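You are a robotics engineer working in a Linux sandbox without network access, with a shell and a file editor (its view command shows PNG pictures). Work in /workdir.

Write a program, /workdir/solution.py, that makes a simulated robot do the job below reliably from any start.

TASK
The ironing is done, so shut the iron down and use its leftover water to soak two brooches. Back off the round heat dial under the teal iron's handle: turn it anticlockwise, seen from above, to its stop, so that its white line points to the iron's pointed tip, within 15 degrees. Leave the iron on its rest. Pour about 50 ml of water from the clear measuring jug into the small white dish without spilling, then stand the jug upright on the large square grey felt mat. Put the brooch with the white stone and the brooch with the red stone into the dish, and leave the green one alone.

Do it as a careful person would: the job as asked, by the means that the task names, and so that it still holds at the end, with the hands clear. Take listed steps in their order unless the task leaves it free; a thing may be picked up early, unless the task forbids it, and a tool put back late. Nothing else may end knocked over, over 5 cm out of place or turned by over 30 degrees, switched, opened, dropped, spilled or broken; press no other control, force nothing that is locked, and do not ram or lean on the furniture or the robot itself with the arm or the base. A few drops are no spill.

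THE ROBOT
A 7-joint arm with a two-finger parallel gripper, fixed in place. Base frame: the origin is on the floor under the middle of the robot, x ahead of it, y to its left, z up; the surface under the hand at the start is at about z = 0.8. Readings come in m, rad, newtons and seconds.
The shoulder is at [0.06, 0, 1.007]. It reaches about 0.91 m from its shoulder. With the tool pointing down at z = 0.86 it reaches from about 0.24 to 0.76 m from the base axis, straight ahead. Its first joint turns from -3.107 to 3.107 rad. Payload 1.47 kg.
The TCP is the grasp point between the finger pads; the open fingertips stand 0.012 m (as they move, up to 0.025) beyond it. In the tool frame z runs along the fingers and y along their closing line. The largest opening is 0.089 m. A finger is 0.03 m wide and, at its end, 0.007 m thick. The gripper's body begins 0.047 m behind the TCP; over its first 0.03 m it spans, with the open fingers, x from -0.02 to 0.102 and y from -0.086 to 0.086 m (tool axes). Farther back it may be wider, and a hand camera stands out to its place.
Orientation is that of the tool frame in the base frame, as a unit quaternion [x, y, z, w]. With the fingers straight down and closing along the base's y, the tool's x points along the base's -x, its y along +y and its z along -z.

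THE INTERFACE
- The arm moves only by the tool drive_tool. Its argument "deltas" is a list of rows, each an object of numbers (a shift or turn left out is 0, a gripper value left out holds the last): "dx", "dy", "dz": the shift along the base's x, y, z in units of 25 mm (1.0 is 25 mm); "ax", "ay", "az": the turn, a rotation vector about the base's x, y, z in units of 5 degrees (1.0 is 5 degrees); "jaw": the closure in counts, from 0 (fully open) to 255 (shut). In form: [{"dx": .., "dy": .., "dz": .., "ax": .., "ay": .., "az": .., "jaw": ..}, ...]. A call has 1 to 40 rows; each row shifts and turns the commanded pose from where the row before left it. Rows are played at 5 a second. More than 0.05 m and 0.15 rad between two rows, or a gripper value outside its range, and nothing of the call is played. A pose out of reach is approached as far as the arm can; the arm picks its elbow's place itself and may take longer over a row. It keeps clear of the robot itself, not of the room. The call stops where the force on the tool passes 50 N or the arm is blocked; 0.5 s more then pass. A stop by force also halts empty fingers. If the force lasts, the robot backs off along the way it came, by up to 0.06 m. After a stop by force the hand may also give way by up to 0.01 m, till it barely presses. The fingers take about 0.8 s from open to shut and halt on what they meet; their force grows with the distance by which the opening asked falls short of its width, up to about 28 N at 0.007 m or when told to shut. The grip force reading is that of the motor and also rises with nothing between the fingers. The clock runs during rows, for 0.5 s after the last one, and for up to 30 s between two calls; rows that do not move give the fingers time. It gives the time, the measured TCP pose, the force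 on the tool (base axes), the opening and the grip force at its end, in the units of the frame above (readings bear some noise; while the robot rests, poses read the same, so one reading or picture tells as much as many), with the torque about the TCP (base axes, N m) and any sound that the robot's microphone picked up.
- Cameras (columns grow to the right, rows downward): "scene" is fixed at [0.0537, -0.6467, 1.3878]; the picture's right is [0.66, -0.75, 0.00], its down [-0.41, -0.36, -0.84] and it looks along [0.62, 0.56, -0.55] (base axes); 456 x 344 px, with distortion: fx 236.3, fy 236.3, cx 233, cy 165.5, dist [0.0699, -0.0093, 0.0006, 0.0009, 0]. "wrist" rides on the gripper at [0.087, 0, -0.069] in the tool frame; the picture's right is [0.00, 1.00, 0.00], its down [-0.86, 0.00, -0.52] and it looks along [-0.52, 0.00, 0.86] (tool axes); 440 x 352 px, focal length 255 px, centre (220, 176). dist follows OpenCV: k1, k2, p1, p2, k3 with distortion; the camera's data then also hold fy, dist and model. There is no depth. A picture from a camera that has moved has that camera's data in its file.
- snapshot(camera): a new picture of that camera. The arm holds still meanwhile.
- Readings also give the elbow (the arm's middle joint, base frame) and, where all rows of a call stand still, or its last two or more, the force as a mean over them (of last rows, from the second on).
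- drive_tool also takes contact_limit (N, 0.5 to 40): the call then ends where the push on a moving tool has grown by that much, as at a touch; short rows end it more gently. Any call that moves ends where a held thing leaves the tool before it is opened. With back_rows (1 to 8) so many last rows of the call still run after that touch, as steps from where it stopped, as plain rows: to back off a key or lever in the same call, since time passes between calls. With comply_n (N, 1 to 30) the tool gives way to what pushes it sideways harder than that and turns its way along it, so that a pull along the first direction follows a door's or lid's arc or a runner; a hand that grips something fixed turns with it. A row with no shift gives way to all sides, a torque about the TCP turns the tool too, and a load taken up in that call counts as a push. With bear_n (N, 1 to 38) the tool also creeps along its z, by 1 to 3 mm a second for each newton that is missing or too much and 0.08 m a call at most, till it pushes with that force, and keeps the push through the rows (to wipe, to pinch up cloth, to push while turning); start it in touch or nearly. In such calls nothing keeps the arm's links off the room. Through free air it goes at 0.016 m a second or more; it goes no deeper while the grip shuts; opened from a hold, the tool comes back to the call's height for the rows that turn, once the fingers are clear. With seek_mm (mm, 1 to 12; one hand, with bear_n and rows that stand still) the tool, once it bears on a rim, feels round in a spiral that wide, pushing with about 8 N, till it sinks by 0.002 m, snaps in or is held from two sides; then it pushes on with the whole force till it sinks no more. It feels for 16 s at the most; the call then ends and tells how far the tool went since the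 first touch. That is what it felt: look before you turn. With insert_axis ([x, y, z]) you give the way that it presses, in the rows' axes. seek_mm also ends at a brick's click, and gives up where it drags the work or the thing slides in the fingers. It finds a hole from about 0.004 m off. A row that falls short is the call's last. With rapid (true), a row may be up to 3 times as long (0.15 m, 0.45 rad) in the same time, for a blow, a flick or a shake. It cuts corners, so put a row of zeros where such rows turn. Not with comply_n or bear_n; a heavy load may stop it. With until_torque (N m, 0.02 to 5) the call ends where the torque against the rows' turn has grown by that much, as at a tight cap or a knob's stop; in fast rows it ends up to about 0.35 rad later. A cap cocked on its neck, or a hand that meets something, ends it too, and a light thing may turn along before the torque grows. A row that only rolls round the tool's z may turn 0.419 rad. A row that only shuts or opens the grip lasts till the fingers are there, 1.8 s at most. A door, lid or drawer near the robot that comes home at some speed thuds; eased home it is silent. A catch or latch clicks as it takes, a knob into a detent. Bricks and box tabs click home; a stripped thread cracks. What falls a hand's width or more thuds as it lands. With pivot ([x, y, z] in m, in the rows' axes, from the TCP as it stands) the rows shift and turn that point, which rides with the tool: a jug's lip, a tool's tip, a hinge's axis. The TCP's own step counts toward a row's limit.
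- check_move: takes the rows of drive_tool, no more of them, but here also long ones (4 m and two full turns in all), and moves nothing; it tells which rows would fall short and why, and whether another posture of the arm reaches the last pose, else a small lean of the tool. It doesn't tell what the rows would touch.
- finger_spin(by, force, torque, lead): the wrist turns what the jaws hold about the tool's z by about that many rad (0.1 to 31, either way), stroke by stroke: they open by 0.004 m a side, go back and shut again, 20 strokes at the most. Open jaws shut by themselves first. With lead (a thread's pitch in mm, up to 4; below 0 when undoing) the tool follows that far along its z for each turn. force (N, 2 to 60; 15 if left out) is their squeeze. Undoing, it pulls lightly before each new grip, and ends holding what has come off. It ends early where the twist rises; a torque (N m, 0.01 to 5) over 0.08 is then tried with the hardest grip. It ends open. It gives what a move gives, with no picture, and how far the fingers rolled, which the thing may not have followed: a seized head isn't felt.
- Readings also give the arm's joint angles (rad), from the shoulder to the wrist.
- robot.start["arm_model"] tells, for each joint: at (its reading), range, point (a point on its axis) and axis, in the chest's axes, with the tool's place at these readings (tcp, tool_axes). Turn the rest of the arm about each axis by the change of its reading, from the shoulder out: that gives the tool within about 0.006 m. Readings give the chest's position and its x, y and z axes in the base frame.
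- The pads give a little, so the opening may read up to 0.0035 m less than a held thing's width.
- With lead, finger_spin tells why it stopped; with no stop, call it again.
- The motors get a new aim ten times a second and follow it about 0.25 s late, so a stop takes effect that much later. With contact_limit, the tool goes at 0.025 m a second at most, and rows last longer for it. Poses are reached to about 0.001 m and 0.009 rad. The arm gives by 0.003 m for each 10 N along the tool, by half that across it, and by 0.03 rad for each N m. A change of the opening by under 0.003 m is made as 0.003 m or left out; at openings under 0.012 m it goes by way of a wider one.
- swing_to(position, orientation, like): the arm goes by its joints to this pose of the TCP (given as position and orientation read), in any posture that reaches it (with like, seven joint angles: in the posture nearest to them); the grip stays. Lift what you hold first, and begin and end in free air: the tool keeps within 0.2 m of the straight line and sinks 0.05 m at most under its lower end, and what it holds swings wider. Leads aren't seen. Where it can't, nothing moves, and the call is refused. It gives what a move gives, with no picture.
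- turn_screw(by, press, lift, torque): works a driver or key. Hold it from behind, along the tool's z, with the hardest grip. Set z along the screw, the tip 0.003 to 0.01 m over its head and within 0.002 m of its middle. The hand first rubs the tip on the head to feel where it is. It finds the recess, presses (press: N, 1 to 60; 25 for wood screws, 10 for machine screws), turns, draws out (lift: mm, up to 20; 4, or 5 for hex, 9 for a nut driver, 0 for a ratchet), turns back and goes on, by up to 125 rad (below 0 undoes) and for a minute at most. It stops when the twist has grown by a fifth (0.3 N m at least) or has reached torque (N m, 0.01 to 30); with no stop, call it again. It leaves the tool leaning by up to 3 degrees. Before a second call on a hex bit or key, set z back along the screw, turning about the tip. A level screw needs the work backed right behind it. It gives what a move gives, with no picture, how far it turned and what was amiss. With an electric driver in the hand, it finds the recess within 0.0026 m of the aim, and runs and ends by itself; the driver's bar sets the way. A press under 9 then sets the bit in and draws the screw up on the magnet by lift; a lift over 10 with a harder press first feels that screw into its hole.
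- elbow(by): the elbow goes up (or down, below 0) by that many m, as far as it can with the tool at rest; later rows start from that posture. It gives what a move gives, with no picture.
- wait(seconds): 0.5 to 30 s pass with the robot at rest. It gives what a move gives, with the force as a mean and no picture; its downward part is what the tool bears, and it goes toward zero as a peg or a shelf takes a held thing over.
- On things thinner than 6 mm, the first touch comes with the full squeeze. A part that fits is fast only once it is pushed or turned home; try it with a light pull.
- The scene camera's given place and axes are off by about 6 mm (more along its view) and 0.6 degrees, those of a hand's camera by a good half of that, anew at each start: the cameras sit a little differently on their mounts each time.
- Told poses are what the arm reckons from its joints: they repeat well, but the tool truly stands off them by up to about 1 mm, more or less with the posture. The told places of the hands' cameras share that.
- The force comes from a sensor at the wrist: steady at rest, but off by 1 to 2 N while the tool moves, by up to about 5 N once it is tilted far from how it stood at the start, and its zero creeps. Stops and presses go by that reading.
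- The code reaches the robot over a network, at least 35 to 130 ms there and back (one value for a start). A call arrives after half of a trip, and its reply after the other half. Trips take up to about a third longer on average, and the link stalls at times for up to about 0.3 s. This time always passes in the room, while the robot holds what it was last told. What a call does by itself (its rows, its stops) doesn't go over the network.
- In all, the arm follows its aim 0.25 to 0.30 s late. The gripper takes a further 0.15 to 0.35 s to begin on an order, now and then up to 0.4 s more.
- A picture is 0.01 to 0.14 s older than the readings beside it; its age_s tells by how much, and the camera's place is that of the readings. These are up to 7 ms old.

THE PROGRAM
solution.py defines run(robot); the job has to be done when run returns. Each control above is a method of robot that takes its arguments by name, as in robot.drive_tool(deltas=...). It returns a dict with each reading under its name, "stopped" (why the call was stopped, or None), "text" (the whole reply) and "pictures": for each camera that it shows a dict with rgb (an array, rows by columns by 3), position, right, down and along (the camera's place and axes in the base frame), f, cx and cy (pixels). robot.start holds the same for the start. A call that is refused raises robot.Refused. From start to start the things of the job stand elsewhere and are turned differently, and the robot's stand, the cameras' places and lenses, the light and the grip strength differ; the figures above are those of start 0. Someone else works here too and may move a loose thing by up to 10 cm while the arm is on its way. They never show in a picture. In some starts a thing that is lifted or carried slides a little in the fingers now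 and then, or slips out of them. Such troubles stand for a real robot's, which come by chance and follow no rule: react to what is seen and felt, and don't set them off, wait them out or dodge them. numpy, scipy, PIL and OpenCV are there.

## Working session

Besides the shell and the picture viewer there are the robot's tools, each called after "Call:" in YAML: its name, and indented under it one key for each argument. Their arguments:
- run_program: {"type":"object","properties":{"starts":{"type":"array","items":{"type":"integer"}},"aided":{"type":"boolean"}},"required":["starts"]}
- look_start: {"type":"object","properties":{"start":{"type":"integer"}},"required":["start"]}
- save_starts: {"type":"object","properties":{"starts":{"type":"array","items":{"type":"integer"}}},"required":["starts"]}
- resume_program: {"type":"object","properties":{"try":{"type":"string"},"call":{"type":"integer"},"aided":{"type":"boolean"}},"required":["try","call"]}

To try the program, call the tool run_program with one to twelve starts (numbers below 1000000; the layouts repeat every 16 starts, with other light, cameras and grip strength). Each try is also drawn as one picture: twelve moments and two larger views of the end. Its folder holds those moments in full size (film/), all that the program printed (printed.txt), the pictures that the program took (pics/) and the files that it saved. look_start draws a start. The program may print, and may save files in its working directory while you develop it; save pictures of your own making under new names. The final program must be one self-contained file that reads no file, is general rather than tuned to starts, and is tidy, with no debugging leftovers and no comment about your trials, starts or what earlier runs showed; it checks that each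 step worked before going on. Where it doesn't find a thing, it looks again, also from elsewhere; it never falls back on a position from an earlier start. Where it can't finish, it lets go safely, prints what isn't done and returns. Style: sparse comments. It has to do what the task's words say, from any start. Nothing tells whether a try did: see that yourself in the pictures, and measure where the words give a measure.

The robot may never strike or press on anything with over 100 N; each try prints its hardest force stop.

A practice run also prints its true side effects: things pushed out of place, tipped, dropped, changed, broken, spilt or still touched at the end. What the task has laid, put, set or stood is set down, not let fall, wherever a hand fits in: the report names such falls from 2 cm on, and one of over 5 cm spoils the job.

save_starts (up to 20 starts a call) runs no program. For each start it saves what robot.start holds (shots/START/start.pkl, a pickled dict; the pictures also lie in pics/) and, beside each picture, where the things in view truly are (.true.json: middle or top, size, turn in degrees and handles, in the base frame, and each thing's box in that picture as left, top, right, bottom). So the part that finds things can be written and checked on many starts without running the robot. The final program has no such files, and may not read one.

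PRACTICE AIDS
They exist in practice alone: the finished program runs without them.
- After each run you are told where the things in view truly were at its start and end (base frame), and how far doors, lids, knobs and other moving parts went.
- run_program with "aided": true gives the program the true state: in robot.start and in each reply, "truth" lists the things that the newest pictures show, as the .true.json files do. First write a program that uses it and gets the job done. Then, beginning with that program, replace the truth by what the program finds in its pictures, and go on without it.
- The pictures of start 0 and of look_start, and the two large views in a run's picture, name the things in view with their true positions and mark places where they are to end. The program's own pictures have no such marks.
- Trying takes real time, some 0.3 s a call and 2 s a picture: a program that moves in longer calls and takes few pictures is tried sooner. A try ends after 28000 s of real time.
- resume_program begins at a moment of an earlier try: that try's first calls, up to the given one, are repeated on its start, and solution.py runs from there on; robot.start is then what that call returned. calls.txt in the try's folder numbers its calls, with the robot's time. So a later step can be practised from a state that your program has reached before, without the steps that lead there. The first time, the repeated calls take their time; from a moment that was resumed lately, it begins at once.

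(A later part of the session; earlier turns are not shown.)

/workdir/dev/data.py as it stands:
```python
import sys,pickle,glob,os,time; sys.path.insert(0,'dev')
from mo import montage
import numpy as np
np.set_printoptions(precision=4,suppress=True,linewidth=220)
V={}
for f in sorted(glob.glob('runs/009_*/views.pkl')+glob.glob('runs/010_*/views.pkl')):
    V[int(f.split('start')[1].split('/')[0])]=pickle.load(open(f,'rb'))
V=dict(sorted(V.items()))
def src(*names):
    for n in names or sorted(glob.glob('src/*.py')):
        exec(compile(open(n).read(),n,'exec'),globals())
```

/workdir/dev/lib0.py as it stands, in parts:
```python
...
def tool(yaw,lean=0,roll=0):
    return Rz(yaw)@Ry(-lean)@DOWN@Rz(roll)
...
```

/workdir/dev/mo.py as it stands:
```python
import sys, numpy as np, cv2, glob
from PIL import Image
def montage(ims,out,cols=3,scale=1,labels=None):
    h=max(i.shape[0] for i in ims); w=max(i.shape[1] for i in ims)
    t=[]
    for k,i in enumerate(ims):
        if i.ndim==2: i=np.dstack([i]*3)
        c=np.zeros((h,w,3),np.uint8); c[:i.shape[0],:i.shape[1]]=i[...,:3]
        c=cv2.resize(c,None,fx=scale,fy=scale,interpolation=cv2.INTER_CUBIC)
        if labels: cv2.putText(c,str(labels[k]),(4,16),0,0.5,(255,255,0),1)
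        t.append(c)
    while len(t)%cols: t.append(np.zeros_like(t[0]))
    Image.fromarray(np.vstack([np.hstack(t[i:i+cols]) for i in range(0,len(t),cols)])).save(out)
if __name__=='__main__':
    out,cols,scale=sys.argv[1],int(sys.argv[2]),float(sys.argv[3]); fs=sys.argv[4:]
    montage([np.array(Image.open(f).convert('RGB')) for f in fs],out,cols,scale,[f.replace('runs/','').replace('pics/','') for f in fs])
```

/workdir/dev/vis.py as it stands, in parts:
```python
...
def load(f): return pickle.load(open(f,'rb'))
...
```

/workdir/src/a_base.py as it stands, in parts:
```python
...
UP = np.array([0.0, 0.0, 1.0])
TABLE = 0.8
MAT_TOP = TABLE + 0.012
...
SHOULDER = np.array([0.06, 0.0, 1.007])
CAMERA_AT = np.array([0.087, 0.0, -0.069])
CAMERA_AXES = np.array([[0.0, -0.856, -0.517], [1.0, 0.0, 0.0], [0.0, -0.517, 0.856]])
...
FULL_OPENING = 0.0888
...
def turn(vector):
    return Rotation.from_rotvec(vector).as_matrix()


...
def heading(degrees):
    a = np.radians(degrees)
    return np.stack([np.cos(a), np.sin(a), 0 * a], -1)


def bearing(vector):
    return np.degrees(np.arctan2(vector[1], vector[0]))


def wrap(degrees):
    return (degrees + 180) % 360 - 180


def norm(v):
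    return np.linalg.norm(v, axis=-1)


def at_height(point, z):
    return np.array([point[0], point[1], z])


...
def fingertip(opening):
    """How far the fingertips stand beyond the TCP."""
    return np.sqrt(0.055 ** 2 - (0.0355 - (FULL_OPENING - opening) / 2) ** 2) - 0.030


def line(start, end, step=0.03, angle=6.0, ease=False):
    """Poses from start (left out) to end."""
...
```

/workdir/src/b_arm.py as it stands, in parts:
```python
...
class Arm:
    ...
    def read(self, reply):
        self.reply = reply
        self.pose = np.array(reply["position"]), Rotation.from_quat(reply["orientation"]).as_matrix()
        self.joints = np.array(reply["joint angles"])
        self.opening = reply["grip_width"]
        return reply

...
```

```bash
cd /workdir && cat > src/c_picture.py <<'E'


# ---------------------------------------------------------------- pictures

def sample(image, uv):
    """Bilinear samples of an image at pixel places of any shape; zero outside it."""
    flat = np.clip(uv, -9, 9999).astype(np.float32).reshape(-1, 2)
    padded = np.pad(flat, ((0, -len(flat) % 1024), (0, 0))).reshape(-1, 1024, 2)
    values = cv2.remap(image, padded, None, cv2.INTER_LINEAR)
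    return values.reshape(-1, *image.shape[2:])[:len(flat)].reshape(uv.shape[:-1] + image.shape[2:])


def smooth(image, sigma):
    return cv2.GaussianBlur(image, (0, 0), sigma)


def disc(radius, inner=0.0):
    """Averaging kernel over a disc or ring, radii in pixels."""
    span = np.arange(-int(radius) - 1, int(radius) + 2)
    r = np.hypot(span, span[:, None])
    kernel = np.clip(radius + 0.5 - r, 0, 1) * (np.clip(r + 0.5 - inner, 0, 1) if inner else 1)
    return (kernel / kernel.sum()).astype(np.float32)


def strokes(points):
    """The short segments between consecutive points of a line."""
    return np.stack([points[..., :-1, :], points[..., 1:, :]], -2)


def circles(centres, radii, count=72):
    return strokes(centres[..., None, :] + np.asarray(radii)[..., None, None]
                   * heading(np.linspace(0, 360, count + 1)))


def climb(score, x, spread, rounds=14, count=120):
    """Cross-entropy search for the parameters with the best score; score takes a stack of them."""
    random, x, cover = np.random.default_rng(1), np.array(x, float), np.diag(np.square(spread))
    for _ in range(rounds):
        trials = x + random.normal(size=(count, len(x))) @ np.linalg.cholesky(cover).T
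        trials[0] = x
        elite = trials[np.argsort(-score(trials))[:count // 8]]
        cover = 0.3 * cover + 0.7 * (elite - x).T @ (elite - x) / len(elite)
        x = elite.mean(0)
    return x, float(score(x[None])[0])


class Picture:
    """A wrist picture. mount corrects the camera's told place: a shift and a turn in its own axes."""

    def __init__(self, data, mount, opening=FULL_OPENING):
        self.data, self.layers = data, {}
        self.rgb = np.asarray(data["rgb"], np.float32)
        self.shade = np.log(self.rgb.mean(2) + 8)
        self.f, self.centre = data["f"], np.array([data["cx"], data["cy"]]) - 0.5
        told = np.stack([data["right"], data["down"], data["along"]], 1)
        self.position = np.asarray(data["position"]) + told @ mount[:3]
        self.axes = told @ turn(mount[3:])
        self.tool = told @ CAMERA_AXES.T
        self.tcp = np.asarray(data["position"]) - self.tool @ CAMERA_AT
        self.free = np.zeros(self.shade.shape, np.float32)
        self.free[3:-3, 3:-3] = 1
        tip = fingertip(opening)
        for side in (-1, 1):
            self.hide(self.tcp + np.array([(x, side * (opening / 2 + y), tip + z) for x in (-0.017, 0.018) for y, z in
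                                           ((-0.002, 0.002), (0.01, 0.002), (-0.003, -0.07), (0.036, -0.06))]) @ self.tool.T)

    def hide(self, points):
        cv2.fillConvexPoly(self.free, cv2.convexHull(self.project(points).astype(np.int32)), 0)

    def project(self, points):
        local = (points - self.position) @ self.axes
        return self.centre + self.f * local[..., :2] / np.maximum(local[..., 2:], 0.005)

    def ground(self, uv, z):
        rays = np.concatenate([(uv - self.centre) / self.f, np.ones_like(uv[..., :1])], -1) @ self.axes.T
        return self.position + rays * (z - self.position[2]) / np.minimum(rays[..., 2:], -0.05)

    def seen(self, points):
        return sample(self.free, self.project(points)) > 0.5

    def colours(self, points):
        return sample(self.rgb, self.project(points))

    def plan(self, centre, half, pixel):
        """The level plane round centre as seen from above: its points, colours and what is in view."""
        span = np.arange(-half, half + pixel / 2, pixel)
        points = centre + np.stack(np.broadcast_arrays(span[:, None], span, 0.0), -1)
        uv = self.project(points)
        return points, sample(self.rgb, uv), sample(self.free, uv) > 0.5

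    def layer(self, kind, blur):
        """First or second derivatives of the shade, in units of their usual size."""
        if (kind, blur) not in self.layers:
            down, right = np.gradient(smooth(self.shade, blur))
            parts = [right, down] if kind == "step" else [*np.gradient(right)[::-1], np.gradient(down)[0]]
            parts = np.dstack(parts)
            self.layers[kind, blur] = parts / np.median(norm(parts)) * self.free[..., None]
        return self.layers[kind, blur]

    def contrast(self, segments, kind, blur):
        """How much the shade rises to each segment's left (step), or peaks on it (ridge)."""
        uv = self.project(segments)
        along = uv[..., 1, :] - uv[..., 0, :]
        along /= norm(along)[..., None] + 1e-9
        x, y, d = along[..., 1], -along[..., 0], sample(self.layer(kind, blur), uv.mean(-2))
        if kind == "step":
            return np.arcsinh((d[..., 0] * x + d[..., 1] * y) / 3)
        return np.arcsinh(-(d[..., 0] * x * x + 2 * d[..., 1] * x * y + d[..., 2] * y * y) / 3)


def calibrate(pictures):
    """The camera's mount, from where the outlines of the open fingers lie in its pictures."""
    inner, outer, x, tip = FULL_OPENING / 2, FULL_OPENING / 2 + 0.007, 0.015, fingertip(FULL_OPENING)
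    corners = [(x, outer, tip - 0.011), (x, outer, tip), (x, inner, tip), (-x, inner, tip), (-x, inner, tip - 0.036)]
    edge = np.vstack([strokes(np.linspace(a, b, 21)[2:-2]) for a, b in zip(corners, corners[1:])])
    outline = np.vstack([edge, edge[:, ::-1] * [1, -1, 1]])
    nominal = dict(pictures[0].data, position=CAMERA_AT, **dict(zip(("right", "down", "along"), CAMERA_AXES.T)))
    views = [Picture(dict(nominal, rgb=p.rgb), np.zeros(6)) for p in pictures]
    for view in views:
        view.free[:] = 1
    spread = np.array([0.003] * 3 + [0.004] * 3)

    def score(mounts, blur):
        local = (outline - CAMERA_AT) @ CAMERA_AXES - mounts[:, None, None, :3]
        moved = local @ turn(mounts[:, 3:])[:, None] @ CAMERA_AXES.T + CAMERA_AT
        fit = np.mean([view.contrast(moved, "step", blur).mean(-1) for view in views], 0)
        return fit - 0.004 * np.square(mounts / spread).sum(1)

    mount = climb(lambda m: score(m, 3.0), np.zeros(6), spread, 10, 240)[0]
    return climb(lambda m: score(m, 1.0), mount, spread / 3, 20)
E
cat > dev/v2.py <<'E'
exec(open('dev/data.py').read()); src()
M={}; ims=[]
for s,v in V.items():
    t=time.time()
    P=[Picture(v[k]['pic'],np.zeros(6)) for k in('S1','S2','S3')]
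    m,sc=calibrate(P); M[s]=m
    print(s,np.round(m*1e3,1),round(sc,2),round(time.time()-t,2))
    p=Picture(v['S2']['pic'],m); im=p.rgb.copy(); im[p.free<0.5]*=np.array([1.6,1.3,1.3])
    im=cv2.resize(np.clip(im*1.3,0,255).astype(np.uint8),None,fx=2,fy=2,interpolation=cv2.INTER_CUBIC)
    inner, outer, x, tip = FULL_OPENING / 2, FULL_OPENING / 2 + 0.007, 0.015, fingertip(FULL_OPENING)
    c = np.array([(x, outer, tip - 0.011), (x, outer, tip), (x, inner, tip), (-x, inner, tip), (-x, inner, tip - 0.036)])
    for sg in(1,-1):
        uv=p.project(p.tcp+(c*[1,sg,1])@p.tool.T)
        cv2.polylines(im,[np.round(((uv+0.5)*2-0.5)*16).astype(np.int32)],False,(0,255,0),1,cv2.LINE_AA,4)
    ims.append(im[420:])
pickle.dump(M,open('out/mount.pkl','wb'))
montage(ims[:8],'out/a.png',2,1)
E
python3 dev/v2.py
```

```text
1 [-9.7  2.3  7.4 -0.1 -2.2 -2.3] 0.28 0.51
2 [-8.8 -5.5  5.2  2.  -2.3 -2.1] 0.25 0.5
3 [ 10.3   3.3   0.4  -1.    1.1 -12.6] 0.36 0.47
4 [23.9 -3.4 -8.3  0.1  4.8 -3.5] 0.23 0.49
5 [-12.6  -1.4   6.7   0.4  -2.7  -1.2] 0.35 0.48
6 [ 10.2   5.7   7.5  -1.   -0.7 -15.5] 0.29 0.49
7 [ 11.5   5.7   5.4  -0.2   0.6 -12.1] 0.34 0.5
8 [-9.  -0.5 -1.2  0.6 -0.3  5.7] 0.28 0.49
9 [ 8.1 -3.9 -4.8  1.1 -0.4 -9.6] 0.23 0.46
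10 [-10.8  -1.4   2.5   1.   -1.7   5.8] 0.3 0.48
11 [ 11.8   5.7  12.7  -1.8   1.5 -11.7] 0.27 0.49
12 [-13.7   2.8   2.6  -0.2  -2.7   0.5] 0.22 0.5
13 [ 9.8 -2.6  5.   1.   2.3 -0.5] 0.23 0.48
14 [ 11.6   0.4   7.6  -0.    1.3 -10.1] 0.25 0.5
15 [ 7.7  1.5  0.1 -1.2  2.3 -0.4] 0.27 0.5
```

View /workdir/out/a.png

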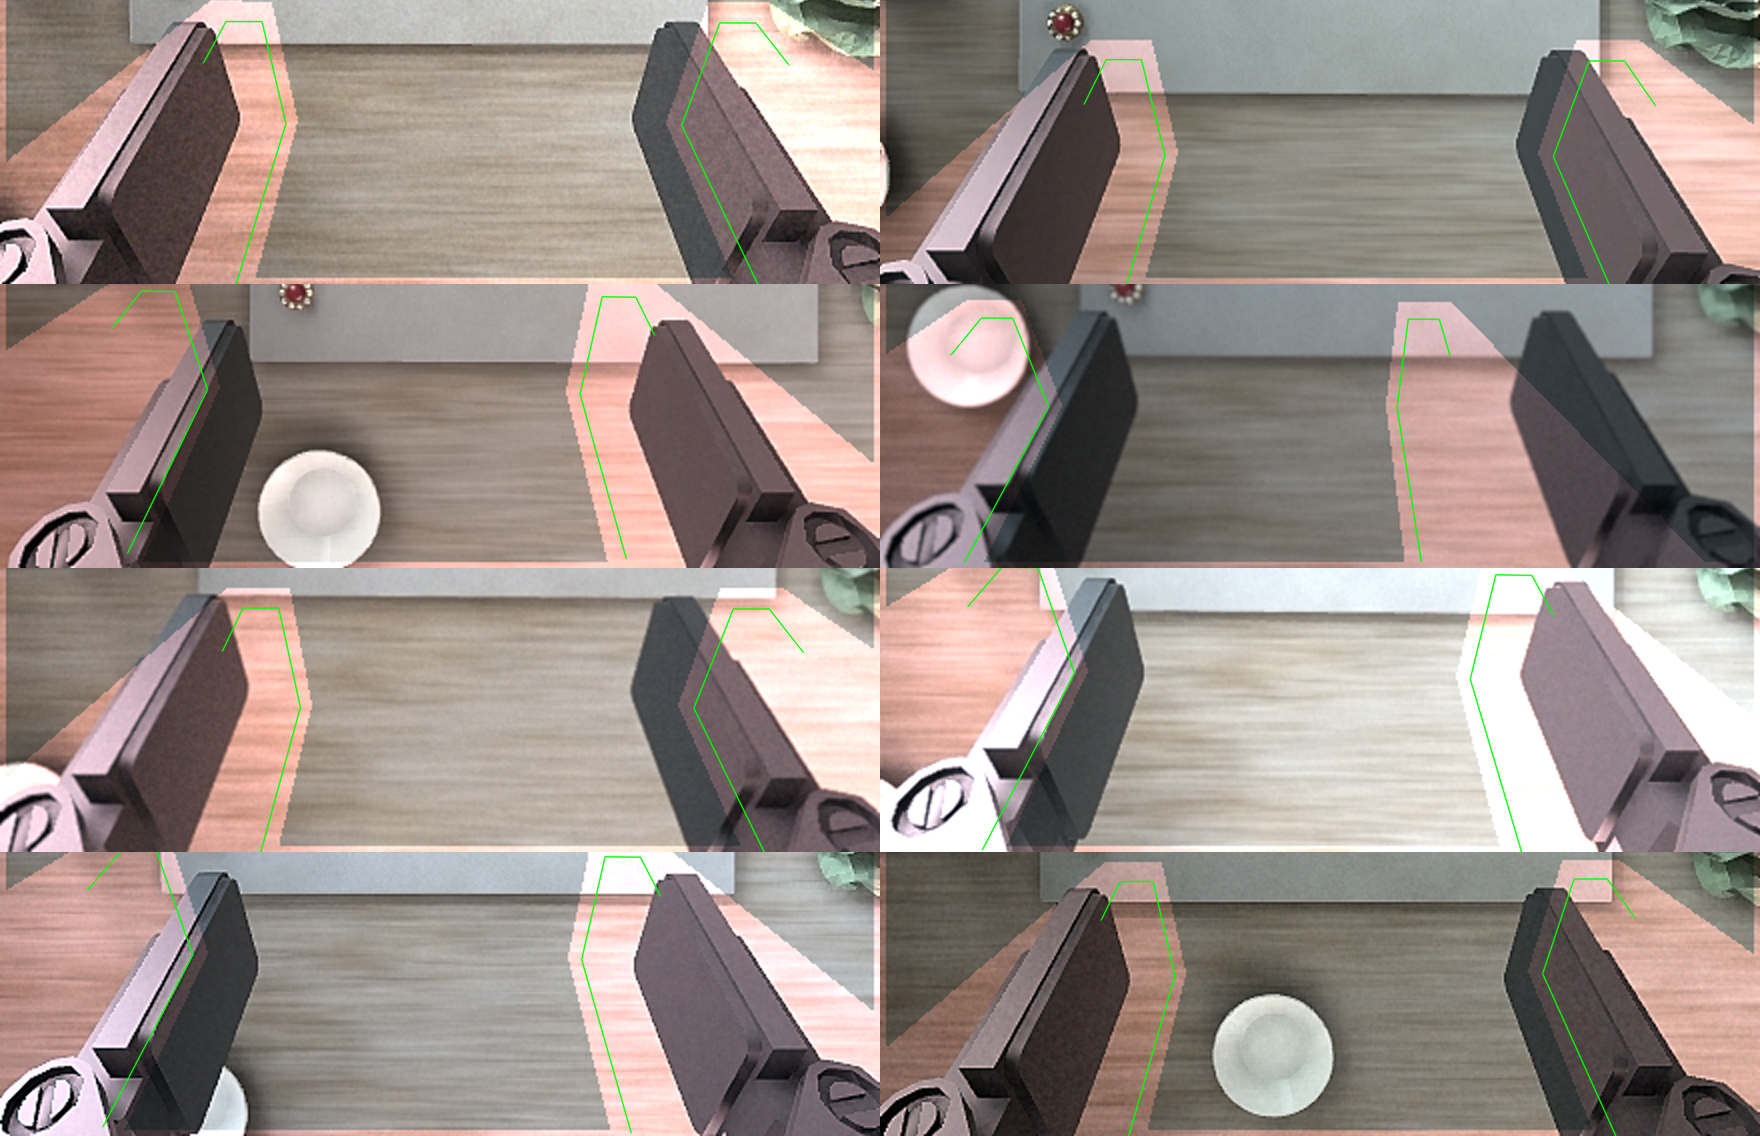

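```bash
cd /workdir && sed -i 's/outline = np.vstack(\[edge, edge\[:, ::-1\] \* \[1, -1, 1\]\])/outline = np.vstack([edge[:, ::-1], edge * [1, -1, 1]])/' src/c_picture.py && python3 - <<'E'
s=open('dev/v2.py').read()
s=s.replace("fx=2,fy=2","fx=4,fy=4").replace("(uv+0.5)*2","(uv+0.5)*4").replace("ims.append(im[420:])","ims.append(np.hstack([im[840:,130:570],im[840:,1200:1640]]))").replace("ims[:8]","ims[:4]")
open('dev/v2.py','w').write(s)
E
python3 dev/v2.py
```

```text
1 [ 0.9  2.   5.8 -1.5 -0.2  0. ] 2.16 0.48
2 [ 0.5 -3.   6.6 -1.3 -0.8  1. ] 2.1 0.47
3 [-1.5 -2.4 -2.2 -1.7  0.1 -0.3] 2.76 0.46
4 [-0.9 -0.2 -0.6  0.1 -0.7  0.1] 2.28 0.5
5 [ 0.   0.6  2.7 -0.  -1.4 -5.3] 2.46 0.49
6 [-3.1  3.3  0.8 -1.  -0.8 -5.7] 2.4 0.49
7 [-1.6  1.1  0.5 -3.6 -0.2 -3.5] 2.39 0.49
8 [ 0.5 -1.9  0.3 -1.9  1.4  0.7] 2.39 0.49
9 [-1.8 -4.2 -5.7  0.3 -0.4  1.5] 1.87 0.47
10 [ 0.2  0.7  1.7 -1.   1.2  4. ] 2.28 0.46
11 [-1.7  3.   5.9  0.6 -0.  -1. ] 2.05 0.45
12 [ 0.9  0.8  4.5 -1.3  1.6  3.7] 2.37 0.47
13 [-0.6 -1.1  2.5 -1.4 -0.5  3.4] 2.64 0.45
14 [-2.5 -2.   2.5 -0.7 -0.1 -6. ] 1.84 0.45
15 [-2.5  0.5  2.8 -2.5 -0.9 -2.6] 2.68 0.46
```

View /workdir/out/a.png

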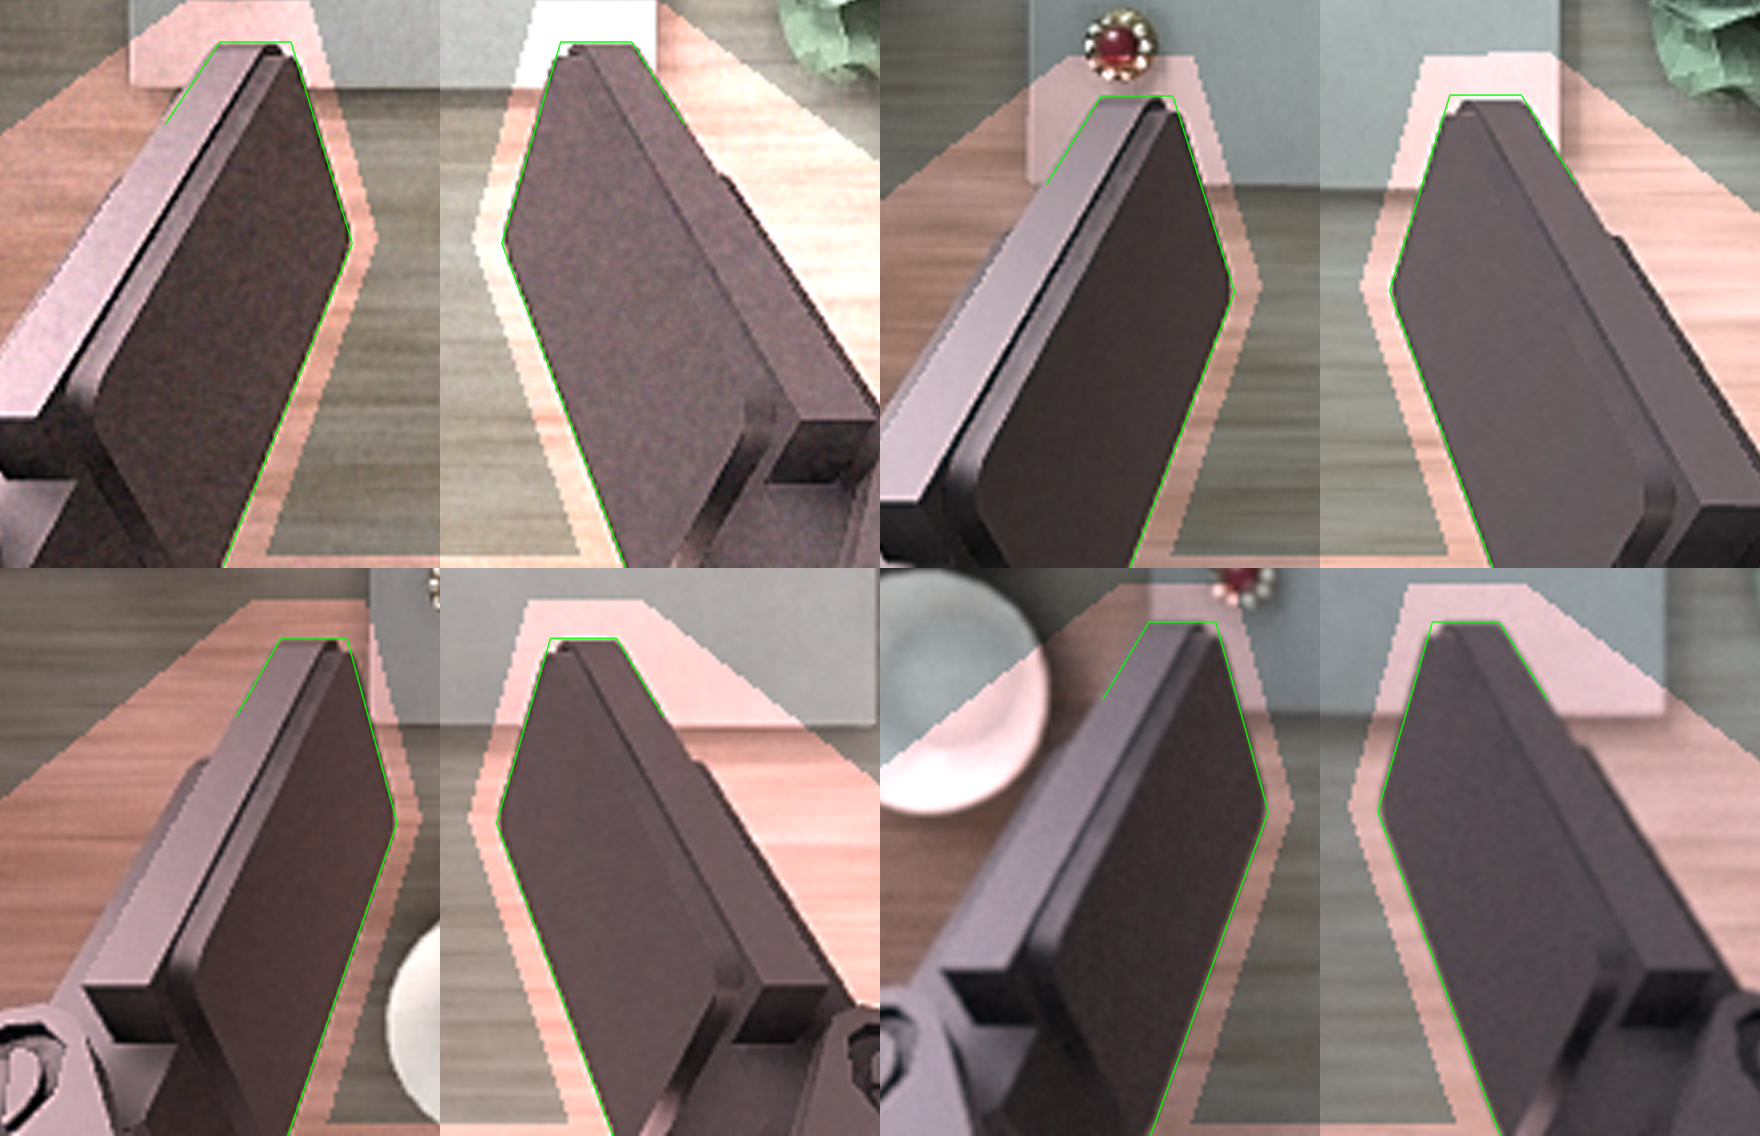

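```bash
cd /workdir && python3 - <<'E'
exec(open('dev/data.py').read())
ims=[]
for s in (1,2,4,6,8,9,11,14):
    v=V[s]
    ims+= [v['D1']['pic']['rgb'][126:226,160:280], v['B1']['pic']['rgb'][116:216,160:280], v['B2']['pic']['rgb'][116:216,160:280]]
montage(ims,'out/a.png',6,2.4)
E
```

```text
(no output)
```

View /workdir/out/a.png

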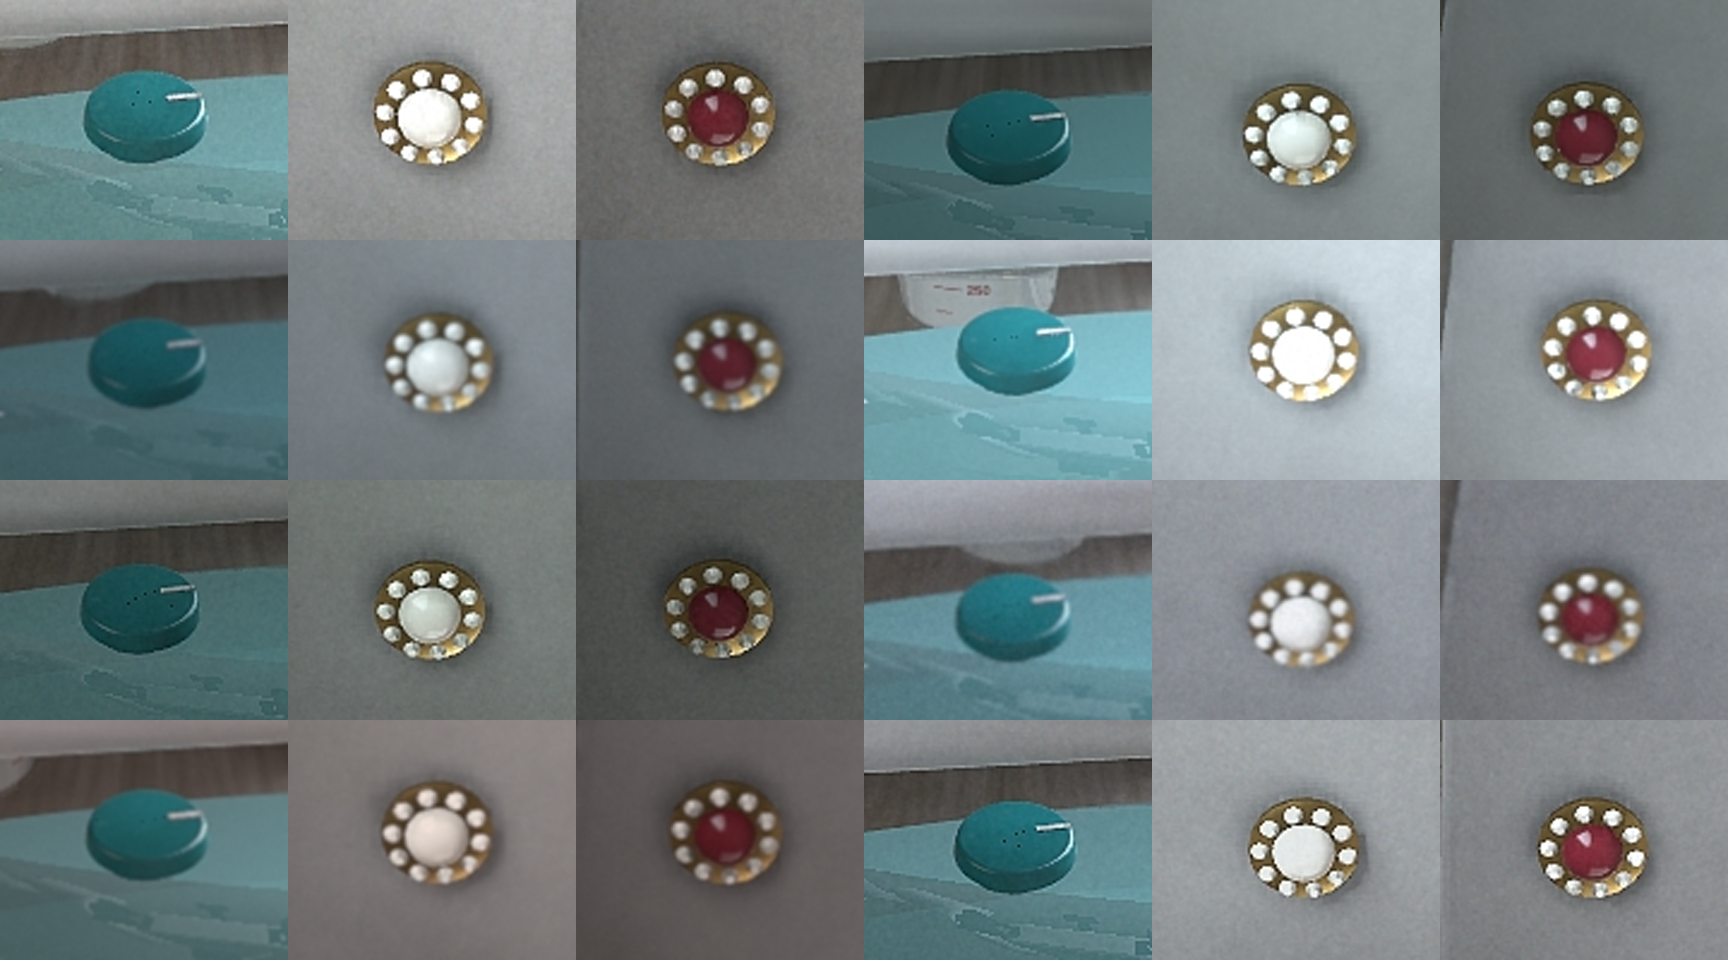

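```bash
cd /workdir && python3 - <<'E'
s=open('src/c_picture.py').read()
a=s.index('    def layer(self'); b=s.index('def calibrate')
s=s[:a]+'''    def layer(self, channel, kind, blur):
        """First or second derivatives of a channel, in units of their usual size."""
        if (channel, kind, blur) not in self.layers:
            image = self.rgb @ np.float32(CHANNELS[channel])
            light = self.rgb.mean(2) + 10
            if channel == "grey":
                light = smooth(light, 6)
            else:
                image, light = image / light, 1
            down, right = np.gradient(smooth(image, blur))
            parts = [right, down] if kind == "step" else [*np.gradient(right)[::-1], np.gradient(down)[0]]
            parts = np.dstack([part / light for part in parts])
            self.layers[channel, kind, blur] = parts / (np.median(norm(parts)) + 1e-6) * self.free[..., None]
        return self.layers[channel, kind, blur]

    def contrast(self, segments, blur, kind="step", channel="grey"):
        """How much the channel rises to each segment's left (step), or peaks on it (ridge)."""
        uv = self.project(segments)
        along = uv[..., 1, :] - uv[..., 0, :]
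        along /= norm(along)[..., None] + 1e-9
        x, y = along[..., 1], -along[..., 0]
        d = sample(self.layer(channel, kind, blur), (uv[..., 0, :] + uv[..., 1, :]) / 2)
        if kind == "step":
            return np.arcsinh((d[..., 0] * x + d[..., 1] * y) / 3)
        return np.arcsinh(-(d[..., 0] * x * x + 2 * d[..., 1] * x * y + d[..., 2] * y * y) / 3)

    def search(self, outline, z, stride, region, count=4, **how):
        """The places at height z, within the region, where an outline fits best."""
        rows, columns = self.free.shape
        places = self.ground(np.mgrid[:columns:stride, :rows:stride].T.astype(float), z)
        inside = region(places)
        scores = np.full(inside.shape, -9.0)
        parts = np.array_split(places[inside], 1 + inside.sum() // 3000)
        scores[inside] = np.concatenate([self.contrast(p[:, None, None] + outline, **how).mean(1) for p in parts])
        peaks = inside & (scores == ndimage.maximum_filter(scores, 7))
        return places[peaks][np.argsort(-scores[peaks])[:count]]

    def settle(self, outline, place, **how):
        """Slide an outline to where it fits best near the place. Returns that place and the fit."""
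        def score(xy):
            return self.contrast(np.c_[xy, 0 * xy[:, 0] + place[2]][:, None, None] + outline, **how).mean(1)
        xy, fit = climb(score, place[:2], [1.5 * norm(place - self.position) / self.f] * 2, 8, 48)
        return at_height(xy, place[2]), fit


'''+s[b:]
s=s.replace("        self.shade = np.log(self.rgb.mean(2) + 8)\n","").replace("self.shade.shape","self.rgb.shape[:2]")
s=s.replace('view.contrast(moved, "step", blur)','view.contrast(moved, blur)')
s=s.replace("def sample(image, uv):",'''CHANNELS = {"grey": (1 / 3, 1 / 3, 1 / 3), "teal": (-1, 0.5, 0.5), "gold": (0.5, 0.5, -1)}


def sample(image, uv):''')
open('src/c_picture.py','w').write(s)
E
cat > src/d_things.py <<'E'


# ---------------------------------------------------------------- finding the things

DISH_RADIUS, DISH_TOP = 0.055, TABLE + 0.024
BROOCH_RADIUS, BROOCH_PLATE = 0.016, MAT_TOP + 0.003
DIAL_RADIUS, DIAL_TOP, IRON_DECK = 0.02, TABLE + 0.089, TABLE + 0.081
ORIGIN = np.zeros(3)


def on_table(places):
    return (places[..., 0] > 0.2) & (norm(places - at_height(SHOULDER, TABLE)) < 0.9)


def around(centre, radius):
    return lambda places: on_table(places) & (norm((places - centre)[..., :2]) < radius)


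def ring_colours(picture, centre, radii):
    points = circles(centre, np.asarray(radii), 36)[..., 0, :].reshape(-1, 3)
    return picture.colours(points)[picture.seen(points)]


def find_dish(picture, region=on_table):
    """The middle of the dish's rim and how well it fits, or None."""
    found = []
    for place in picture.search(circles(ORIGIN, DISH_RADIUS, 32), DISH_TOP, 3, region, blur=2.0):
        place, fit = picture.settle(circles(ORIGIN, DISH_RADIUS), place, blur=1.2)
        inside, outside = ring_colours(picture, place, [0.05, 0.052]), ring_colours(picture, place, [0.06, 0.064])
        if fit > 1.2 and len(inside) > 36 and len(outside) > 18:
            colour = np.median(inside, 0)
            if colour.mean() > 1.1 * np.median(outside) and np.ptp(colour) < 0.3 * colour.max():
                found.append((place, fit))
    return max(found, key=lambda f: f[1], default=None)


def find_brooches(picture, region=on_table, z=BROOCH_PLATE):
    """Each brooch in view as (stone's colour, place, fit)."""
    found = []
    for place in picture.search(circles(ORIGIN, BROOCH_RADIUS, 16), z, 2, region, 8, blur=1.8, channel="gold"):
        place, fit = picture.settle(circles(ORIGIN, BROOCH_RADIUS, 40), place, blur=1.2, channel="gold")
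        stone = ring_colours(picture, place + 0.005 * UP, [0.002, 0.004, 0.005])
        pearls = ring_colours(picture, place + 0.002 * UP, [0.011, 0.013])
        ground = ring_colours(picture, place, [0.022, 0.026])
        if fit < 0.7 or len(stone) < 90 or len(pearls) < 50 or len(ground) < 30:
            continue
        tint = np.log((np.median(stone, 0) + 8) / (np.median(ground, 0) + 8))
        if np.percentile(pearls.mean(1), 85) < 1.05 * np.median(ground):
            continue
        if tint[0] - tint[1] > 0.35 and tint[2] > tint[1] - 0.15:
            found.append(("red", place, fit))
        elif tint[1] - tint[0] > 0.25:
            found.append(("green", place, fit))
        elif tint.min() > 0.05 and np.ptp(tint) < 0.25:
            found.append(("white", place, fit))
    return found


def teal_mask(picture):
    rgb = smooth(picture.rgb, 1.0) + 8
    rgb /= np.median(rgb / rgb.mean(2, keepdims=True), (0, 1))
    red, green, blue = np.log(rgb).transpose(2, 0, 1)
    return (np.minimum(green, blue) - red > 0.14) & (np.abs(green - blue) < 0.2) & (picture.free > 0)


def find_iron(picture):
    """The place of the iron's tip and the heading from its heel to its tip, or None."""
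    teal = cv2.morphologyEx(teal_mask(picture).astype(np.uint8), cv2.MORPH_OPEN, np.ones((2, 2)))
    labels, count = ndimage.label(cv2.morphologyEx(teal, cv2.MORPH_CLOSE, np.ones((21, 21))))
    if not count:
        return None
    body = (labels == 1 + np.bincount(labels.ravel())[1:].argmax()) & (teal > 0)
    hull = cv2.convexHull(np.argwhere(body)[:, ::-1].astype(np.int32))
    uv = np.argwhere(cv2.fillConvexPoly(np.zeros_like(teal), hull, 1))[:, ::-1].astype(float)
    points = picture.ground(uv, TABLE + 0.035)
    middle = points.mean(0)
    axis = np.linalg.svd(points - middle, full_matrices=False)[2][0]
    along = (points - middle) @ axis
    if np.mean(along ** 3) < 0:
        axis, along = -axis, -along
    if not 0.25 < np.ptp(along) < 0.35:
        return None
    tip = picture.ground(uv[along > along.max() - 0.006].mean(0), TABLE + 0.018)
    return tip, bearing(axis)


def find_dial(picture, near):
    """The middle of the dial's top and the heading of its white line (None if unseen), or None."""
    outline = circles(ORIGIN, DIAL_RADIUS, 48)
    facing = outline.mean(1) @ (picture.position - near) > 0
    outline = np.where(facing[:, None, None], outline + (IRON_DECK - DIAL_TOP) * UP, outline * 0.97)
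    places = picture.search(outline, DIAL_TOP, 3, around(near, 0.13), blur=2.0, channel="teal")
    fits = [picture.settle(outline, place, blur=1.2, channel="teal") for place in places]
    place, fit = max(fits, key=lambda f: f[1], default=(None, 0))
    if fit < 1.3:
        return None
    headings = np.arange(0.0, 360.0)
    red = picture.colours(place + np.linspace(0.009, 0.016, 8)[:, None, None] * heading(headings))[..., 0]
    line_like = ndimage.gaussian_filter1d(np.percentile(red, 30, axis=0), 2, mode="wrap")
    clear = line_like.max() > 1.5 * np.median(line_like) + 8
    return place, headings[line_like.argmax()] if clear else None
E
cat > dev/v3.py <<'E'
exec(open('dev/data.py').read()); src()
ER={}
def add(k,e): ER.setdefault(k,[]).append(e*1e3)
M={}
for s,v in V.items():
    t=time.time()
    M[s]=m=calibrate([Picture(v[k]['pic'],np.zeros(6)) for k in('S1','S2','S3')])[0]
    P={k:Picture(v[k]['pic'],m) for k in v if k not in('scene','start','truth')}
    T=v['truth']; mat=np.array(T['pressing mat']['top'])
    B=dict(white=mat+[-0.03,0.2,0],red=mat+[-0.2,0.22,0],green=mat+[0.03,-0.06,0])
    out=[]
    for k in('S1','S2','S3','E1'):
        r=find_dish(P[k])
        if r: e=(r[0]-T['trinket dish']['centre'])[:2]; out.append(f'{k}:{r[1]:.1f}'+('' if norm(e)<0.008 else '!!')); add('dish'+k,e)
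    out.append('|')
    for k in('S1','S2','S3','B1','B2','B3'):
        for c,p,f in find_brooches(P[k]):
            e=(p-B[c])[:2]; out.append(f'{k}{c[0]}{f:.1f}'+('' if norm(e)<0.008 else '!!')); add(c+k,e)
    d=np.array(T['iron heat dial']['centre']); r=find_iron(P['S1'])
    out.append('| iron '+(f'{np.round((r[0]-d)[:2]*1e3)} {wrap(r[1]-180):.0f}' if r else 'None'))
    for k in('D0','D1','D2'):
        r=find_dial(P[k],d)
        out.append(f'{r[1]}' if r else 'none'); 
        if r: add('dial'+k,(r[0]-d)[:2])
    print(s,' '.join(out),round(time.time()-t,1))
for k,e in sorted(ER.items()): e=np.array(e); print(k,len(e),np.round(np.median(e,0),1),np.round(e.std(0),1))
print(np.round(np.mean(list(M.values()),0)*1e3,1),np.round(np.std(list(M.values()),0)*1e3,1))
pickle.dump(M,open('out/mount.pkl','wb'))
E
python3 dev/v3.py
```

```text
1 S1:2.5 S3:2.3 E1:2.1 | S1r2.2 S1w2.0 S1w1.1!! S1w1.1!! S1w1.1!! S1r1.7!! S2r2.7 S2g2.4 S2w2.1 S3r2.1 B1r2.9 B1w2.7 B2r2.4 B3g2.7 | iron [-147.   -4.] 0 17.0 20.0 18.0 2.1
2 S1:2.9 S3:2.9 E1:2.5 | S1r2.7 S1w2.5 S1r2.1!! S1w1.4!! S1w1.4!! S2g3.0 S2w3.0 S3r2.6 B1r3.7 B1w3.5 B2r3.3 B3g3.7 | iron [-153.   -4.] 0 17.0 18.0 16.0 1.9
3 S2:2.8 S3:2.8 E1:2.7 | S1r2.6 S1w2.1 S1w1.3!! S1r1.4!! S2r2.9 S2w2.9 S2g2.6 S3r2.4 B1r3.4 B1w3.2 B2r2.9 B3g3.4 | iron [-152.   -1.] 8 17.0 18.0 17.0 1.9
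4 S1:2.8 S2:2.0 S3:2.8 E1:2.5 | S1r2.1 S1r1.7!! S1w1.6 S1w1.1!! S1w1.1!! S2w2.4 S2r2.1 S2g2.2 S3r2.0 B1r3.0 B1w3.0 B2r2.7 B3g3.1 | iron [-147.   -4.] -0 15.0 18.0 17.0 1.9
5 S1:2.6 S3:2.7 E1:2.3 | S1r2.2 S1r1.7!! S1w1.5 S1w1.1!! S2r2.6 S2w2.0 S2g2.1 S3r2.0 B1r3.1 B1w2.8 B2r2.6 B3g2.9 | iron [-150.   -4.] -0 17.0 18.0 17.0 1.8
6 S1:2.5 S3:2.4 E1:2.3 | S1r2.5 S1w2.2 S1w1.4!! S1w1.4!! S2r2.9 S2w2.5 S2g2.6 S3r2.3 B1r3.4 B1w3.3 B2r3.0 B3g3.4 | iron [-150.   -3.] -0 18.0 18.0 16.0 2.0
7 S3:2.9 E1:2.7 | S1r2.7 S1w2.5 S1r1.5!! S1w1.3!! S2r3.1 S2w2.7 S2g2.9 S3r2.5 S3w1.0!! B1r3.4 B1w3.4 B2r3.0 B3g3.6 | iron [-146.   -2.] -0 20.0 22.0 19.0 2.1
8 S2:3.0 S3:2.6 E1:2.5 | S1r2.4 S1w2.1 S2r2.6 S2w2.6 S2g2.4 S3r2.3 B1r2.9 B1w2.8 B2r2.5 B3g3.0 | iron [-151.   -1.] -0 18.0 20.0 17.0 2.1
9 S1:2.6 S3:2.6 E1:2.3 | S1r1.7 S1w1.4 S1w1.1!! S1w1.0!! S2r2.1 S2w2.0 S2g2.0 S3r1.6 B1r2.6 B1w2.5 B2r2.3 B3g2.5 | iron [-149.   -2.] 0 14.0 16.0 15.0 2.2
10 S1:2.4 S3:3.0 E1:2.6 | S1r2.6 S1w2.4 S1r1.8!! S1w1.2!! S1w1.2!! S2w2.9 S2g2.8 S3r2.5 B1r3.5 B1w3.3 B2r3.0 B2w0.9!! B2w0.9!! B3g3.4 | iron [-150.   -4.] -0 17.0 19.0 17.0 2.1
11 S1:2.2 S3:2.8 E1:2.6 | S1r2.3 S1w1.9 S1r1.7!! S2r2.8 S2w2.6 S2g2.6 S3r2.1 B1r3.3 B1w3.2 B2r2.9 B3g3.4 | iron [-150.   -1.] -0 17.0 17.0 16.0 2.1
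12 S1:2.2 S3:2.8 E1:2.5 | S1r2.5 S1w2.1 S1w1.4!! S2r2.8 S2w2.6 S2g2.6 S3r2.3 B1r3.5 B1w3.4 B2r3.0 B3g3.5 | iron [-148.   -3.] 8 18.0 20.0 17.0 2.0
13 S2:3.4 S3:2.8 E1:2.6 | S1r2.5 S1w2.1 S1r1.9!! S1w1.3!! S1w1.2!! S2w2.8 S2g2.6 S2r2.3 S3r2.3 S3w0.9!! B1r3.2 B1w3.2 B2r2.9 B3g3.4 | iron [-150.   -2.] -0 17.0 18.0 17.0 2.0
14 S1:2.7 S3:2.6 E1:2.3 | S1r2.4 S1w2.2 S1r1.3!! S1r1.1!! S1w1.1!! S2r2.8 S2g2.6 S2w2.1 S3r2.2 B1r3.1 B1w3.0 B2r2.8 B3g3.0 | iron [-150.   -3.] -0 18.0 19.0 17.0 2.1
15 S1:2.9 S3:2.8 E1:2.5 | S1r2.7 S1w2.3 S1w1.4!! S2r2.9 S2w2.6 S2g2.6 S3r2.6 B1r3.6 B1w3.5 B2r3.2 B3g3.7 | iron [-149.   -5.] 8 17.0 18.0 16.0 2.0
dialD0 15 [-0.5 -0.9] [0.9 1.5]
dialD1 15 [-0.9 -0.7] [0.6 1.5]
dialD2 15 [-1.1 -0.7] [0.7 1.1]
dishE1 15 [-0.8 -0.6] [0.8 1. ]
dishS1 11 [-0.2 -0.5] [1.9 1.3]
dishS2 4 [-0.9  1.2] [1.2 2.2]
dishS3 15 [-1.1 -0.7] [1.9 1.5]
greenB3 15 [-0.6 -0. ] [1.  1.1]
greenS2 15 [-2.8  0.3] [2.2 1.6]
redB1 15 [ 2.2 -0.7] [1.5 0.8]
redB2 15 [-1.  -0.4] [0.8 0.7]
redS1 26 [0.6 5. ] [149.6 181.8]
redS2 13 [ 0.9 -1.8] [1.5 1.6]
redS3 15 [-1.8  0.1] [1.6 1.1]
whiteB1 15 [-1.1 -0.5] [0.7 0.7]
whiteB2 2 [-404.    85.8] [ 1.3 13.3]
whiteS1 36 [ -3.7 161.5] [31.6 95.6]
whiteS2 15 [-1.6 -1.2] [2.  1.6]
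whiteS3 2 [-446.     7.6] [12.3 92. ]
[-0.9 -0.2  1.9 -1.   0.2 -1. ] [1.3 2.2 3.2 1.  0.9 3.2]
```

```bash
cd /workdir && cat > dev/v4.py <<'E'
exec(open('dev/data.py').read()); src()
M=pickle.load(open('out/mount.pkl','rb')); OBS={}
for s,v in V.items():
    m=M[s]; P={k:Picture(v[k]['pic'],m) for k in v if k not in('scene','start','truth')}
    T=v['truth']; mat=at_height(T['pressing mat']['top'],BROOCH_PLATE)
    B=dict(white=mat+[-0.03,0.2,0],red=mat+[-0.2,0.22,0],green=mat+[0.03,-0.06,0])
    obs=[]
    e=at_height(T['trinket dish']['centre'],DISH_TOP); d=at_height(T['iron heat dial']['centre'],DIAL_TOP)
    for k in('S1','S2','S3','E1'):
        r=find_dish(P[k])
        if r: obs.append((v[k]['pic'],e,P[k].project(r[0]),0))
    for k in('S1','S2','S3','B1','B2','B3'):
        for c,p,f in find_brooches(P[k]):
            if norm(p-B[c])<0.01: obs.append((v[k]['pic'],B[c],P[k].project(p),1))
    for k in('D0','D1','D2'):
        obs.append((v[k]['pic'],d,P[k].project(find_dial(P[k],d)[0]),2))
    OBS[s]=obs
def proj(pic,m,p):
    told=np.stack([pic["right"],pic["down"],pic["along"]],1); l=(p-pic['position']-told@m[:3])@(told@turn(m[3:]))
    return np.array([219.5,175.5])+pic['f']*l[:2]/l[2]
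S=list(OBS)
def res(x):
    dz=x[:3]*1e-3; out=[]
    for i,s in enumerate(S):
        m=x[3+6*i:9+6*i]*1e-3
        out+=[proj(pic,m,p+dz[k]*UP)-uv for pic,p,uv,k in OBS[s]]+[m*1e3/np.array([2.5,2.5,3.5,3.5,3.5,3.5])*0.5]
    return np.concatenate(out)
r=optimize.least_squares(res,np.r_[0,0,0,np.concatenate([M[s] for s in S])*1e3],loss='soft_l1',f_scale=0.7,max_nfev=12)
print('dz',r.x[:3],'rms',np.sqrt(np.mean(r.fun**2)))
G={s:r.x[3+6*i:9+6*i]*1e-3 for i,s in enumerate(S)}
for s in S: print(s,np.round(G[s]*1e3,1),np.round((M[s]-G[s])*1e3,1))
D=np.array([M[s]-G[s] for s in S])*1e3; print(D.mean(0),D.std(0)); print(np.mean(list(G.values()),0)*1e3,np.std(list(G.values()),0)*1e3)
pickle.dump(G,open('out/true_mount.pkl','wb'))
E
time python3 dev/v4.py
```

```text
dz [ 0.4322 -0.2602  0.3126] rms 0.5462240819031768
1 [ 1.6  1.7  2.5 -3.1 -6.3 -2. ] [-0.6  0.4  3.3  1.7  5.7  2.1]
2 [ 0.4 -3.8  3.1  6.9 -1.  -4. ] [-0.4  0.3  3.6 -9.9  2.5  0.2]
3 [-2.  -3.3 -6.6  1.3  4.1 -1.7] [ 0.5  0.9  4.4 -2.5 -4.   1. ]
4 [-1.9 -1.1 -4.8 -3.  -0.2 -0.5] [ 1.   0.9  4.2  2.9 -0.3  0.6]
5 [ 1.2  0.2 -1.   2.8 -4.9 -3.4] [-1.2  0.3  3.7 -2.9  3.7 -1.4]
6 [-3.1  2.  -2.5 -0.9  0.4 -9.3] [ 0.   1.2  3.3 -0.2 -1.2  3.5]
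7 [-0.6  0.8 -1.2 -8.5 -0.4 -0.6] [-1.   0.4  1.7  5.8  0.3 -2.6]
8 [ 0.6 -2.5 -3.4  2.6  4.6 -0.2] [-0.   0.6  3.8 -3.9 -3.2  1.2]
9 [-1.8 -5.3 -9.5 -0.4 -1.2  0.2] [0.  1.2 3.7 0.9 0.8 0.8]
10 [ 0.6 -0.2 -1.7  0.8 -1.4  5.6] [-0.5  1.   3.4 -1.2  2.7 -1.6]
11 [-1.6  3.1  2.2  2.3  4.1 -2.9] [-0.2 -0.1  3.7 -1.7 -3.9  1.8]
12 [ 0.9  0.1  1.4 -6.   3.2  4.8] [ 0.1  0.7  3.1  4.4 -1.8 -1.1]
13 [-0.1 -1.3 -1.1  1.8  0.4  0.5] [-0.6  0.2  3.6 -2.7 -0.3  2.7]
14 [-2.3 -3.  -0.1 -1.5 -0.3 -5.1] [-0.3  1.   2.7  0.6  1.  -1.1]
15 [-2.9  0.3 -1.3 -2.4 -2.4 -1.8] [ 0.3  0.2  4.1  0.4  1.9 -0.9]
[-0.1806  0.6151  3.4898 -0.557   0.2556  0.3575] [0.5389 0.3999 0.6211 3.6575 2.7164 1.705 ]
[-0.7376 -0.813  -1.6014 -0.4753 -0.0972 -1.3535] [1.5193 2.2969 3.3435 3.7043 3.044  3.5204]
real	0m28.286s
user	0m28.404s
sys	0m0.351s
```

```bash
cd /workdir && cat > dev/v5.py <<'E'
exec(open('dev/data.py').read()); src()
G=pickle.load(open('out/true_mount.pkl','rb')); views=[]
for s,v in V.items():
    for k in('S1','S2','S3'):
        nominal = dict(v[k]['pic'], position=CAMERA_AT, **dict(zip(("right", "down", "along"), CAMERA_AXES.T)))
        p=Picture(nominal,G[s]); p.free[:]=1; views.append(p)
def outline(x):
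    inner,outer,xn,xf,tip,pad=x*1e-3
    E=[((xn,outer,tip-0.011),(xn,outer,tip)),((xn,outer,tip),(xn,inner+0.002,tip)),((xn-0.003,inner,pad),(-xf+0.003,inner,pad)),((-xf,inner,pad-0.003),(-xf,inner,pad-0.034))]
    edge=np.vstack([strokes(np.linspace(a,b,17)) for a,b in E])
    return np.vstack([edge[:, ::-1], edge * [1, -1, 1]])
def score(X):
    O=np.array([outline(x) for x in X]); return np.mean([p.contrast(O,1.5).mean(1) for p in views],0)-1e-3*np.square(X-x0)[:,2:4].sum(1)*30
x0=np.array([44.4,51.4,15,15,11.9,11.9])
print(fingertip(FULL_OPENING),climb(score,x0,[1.5]*6,25))
E
time python3 dev/v5.py
```

```text
0.01200892762258994 (array([45.452 , 53.4204, 14.7869, 14.9515, 12.0067, 11.6511]), 1.9759043968909737)
real	0m3.486s
user	0m3.300s
sys	0m0.278s
```

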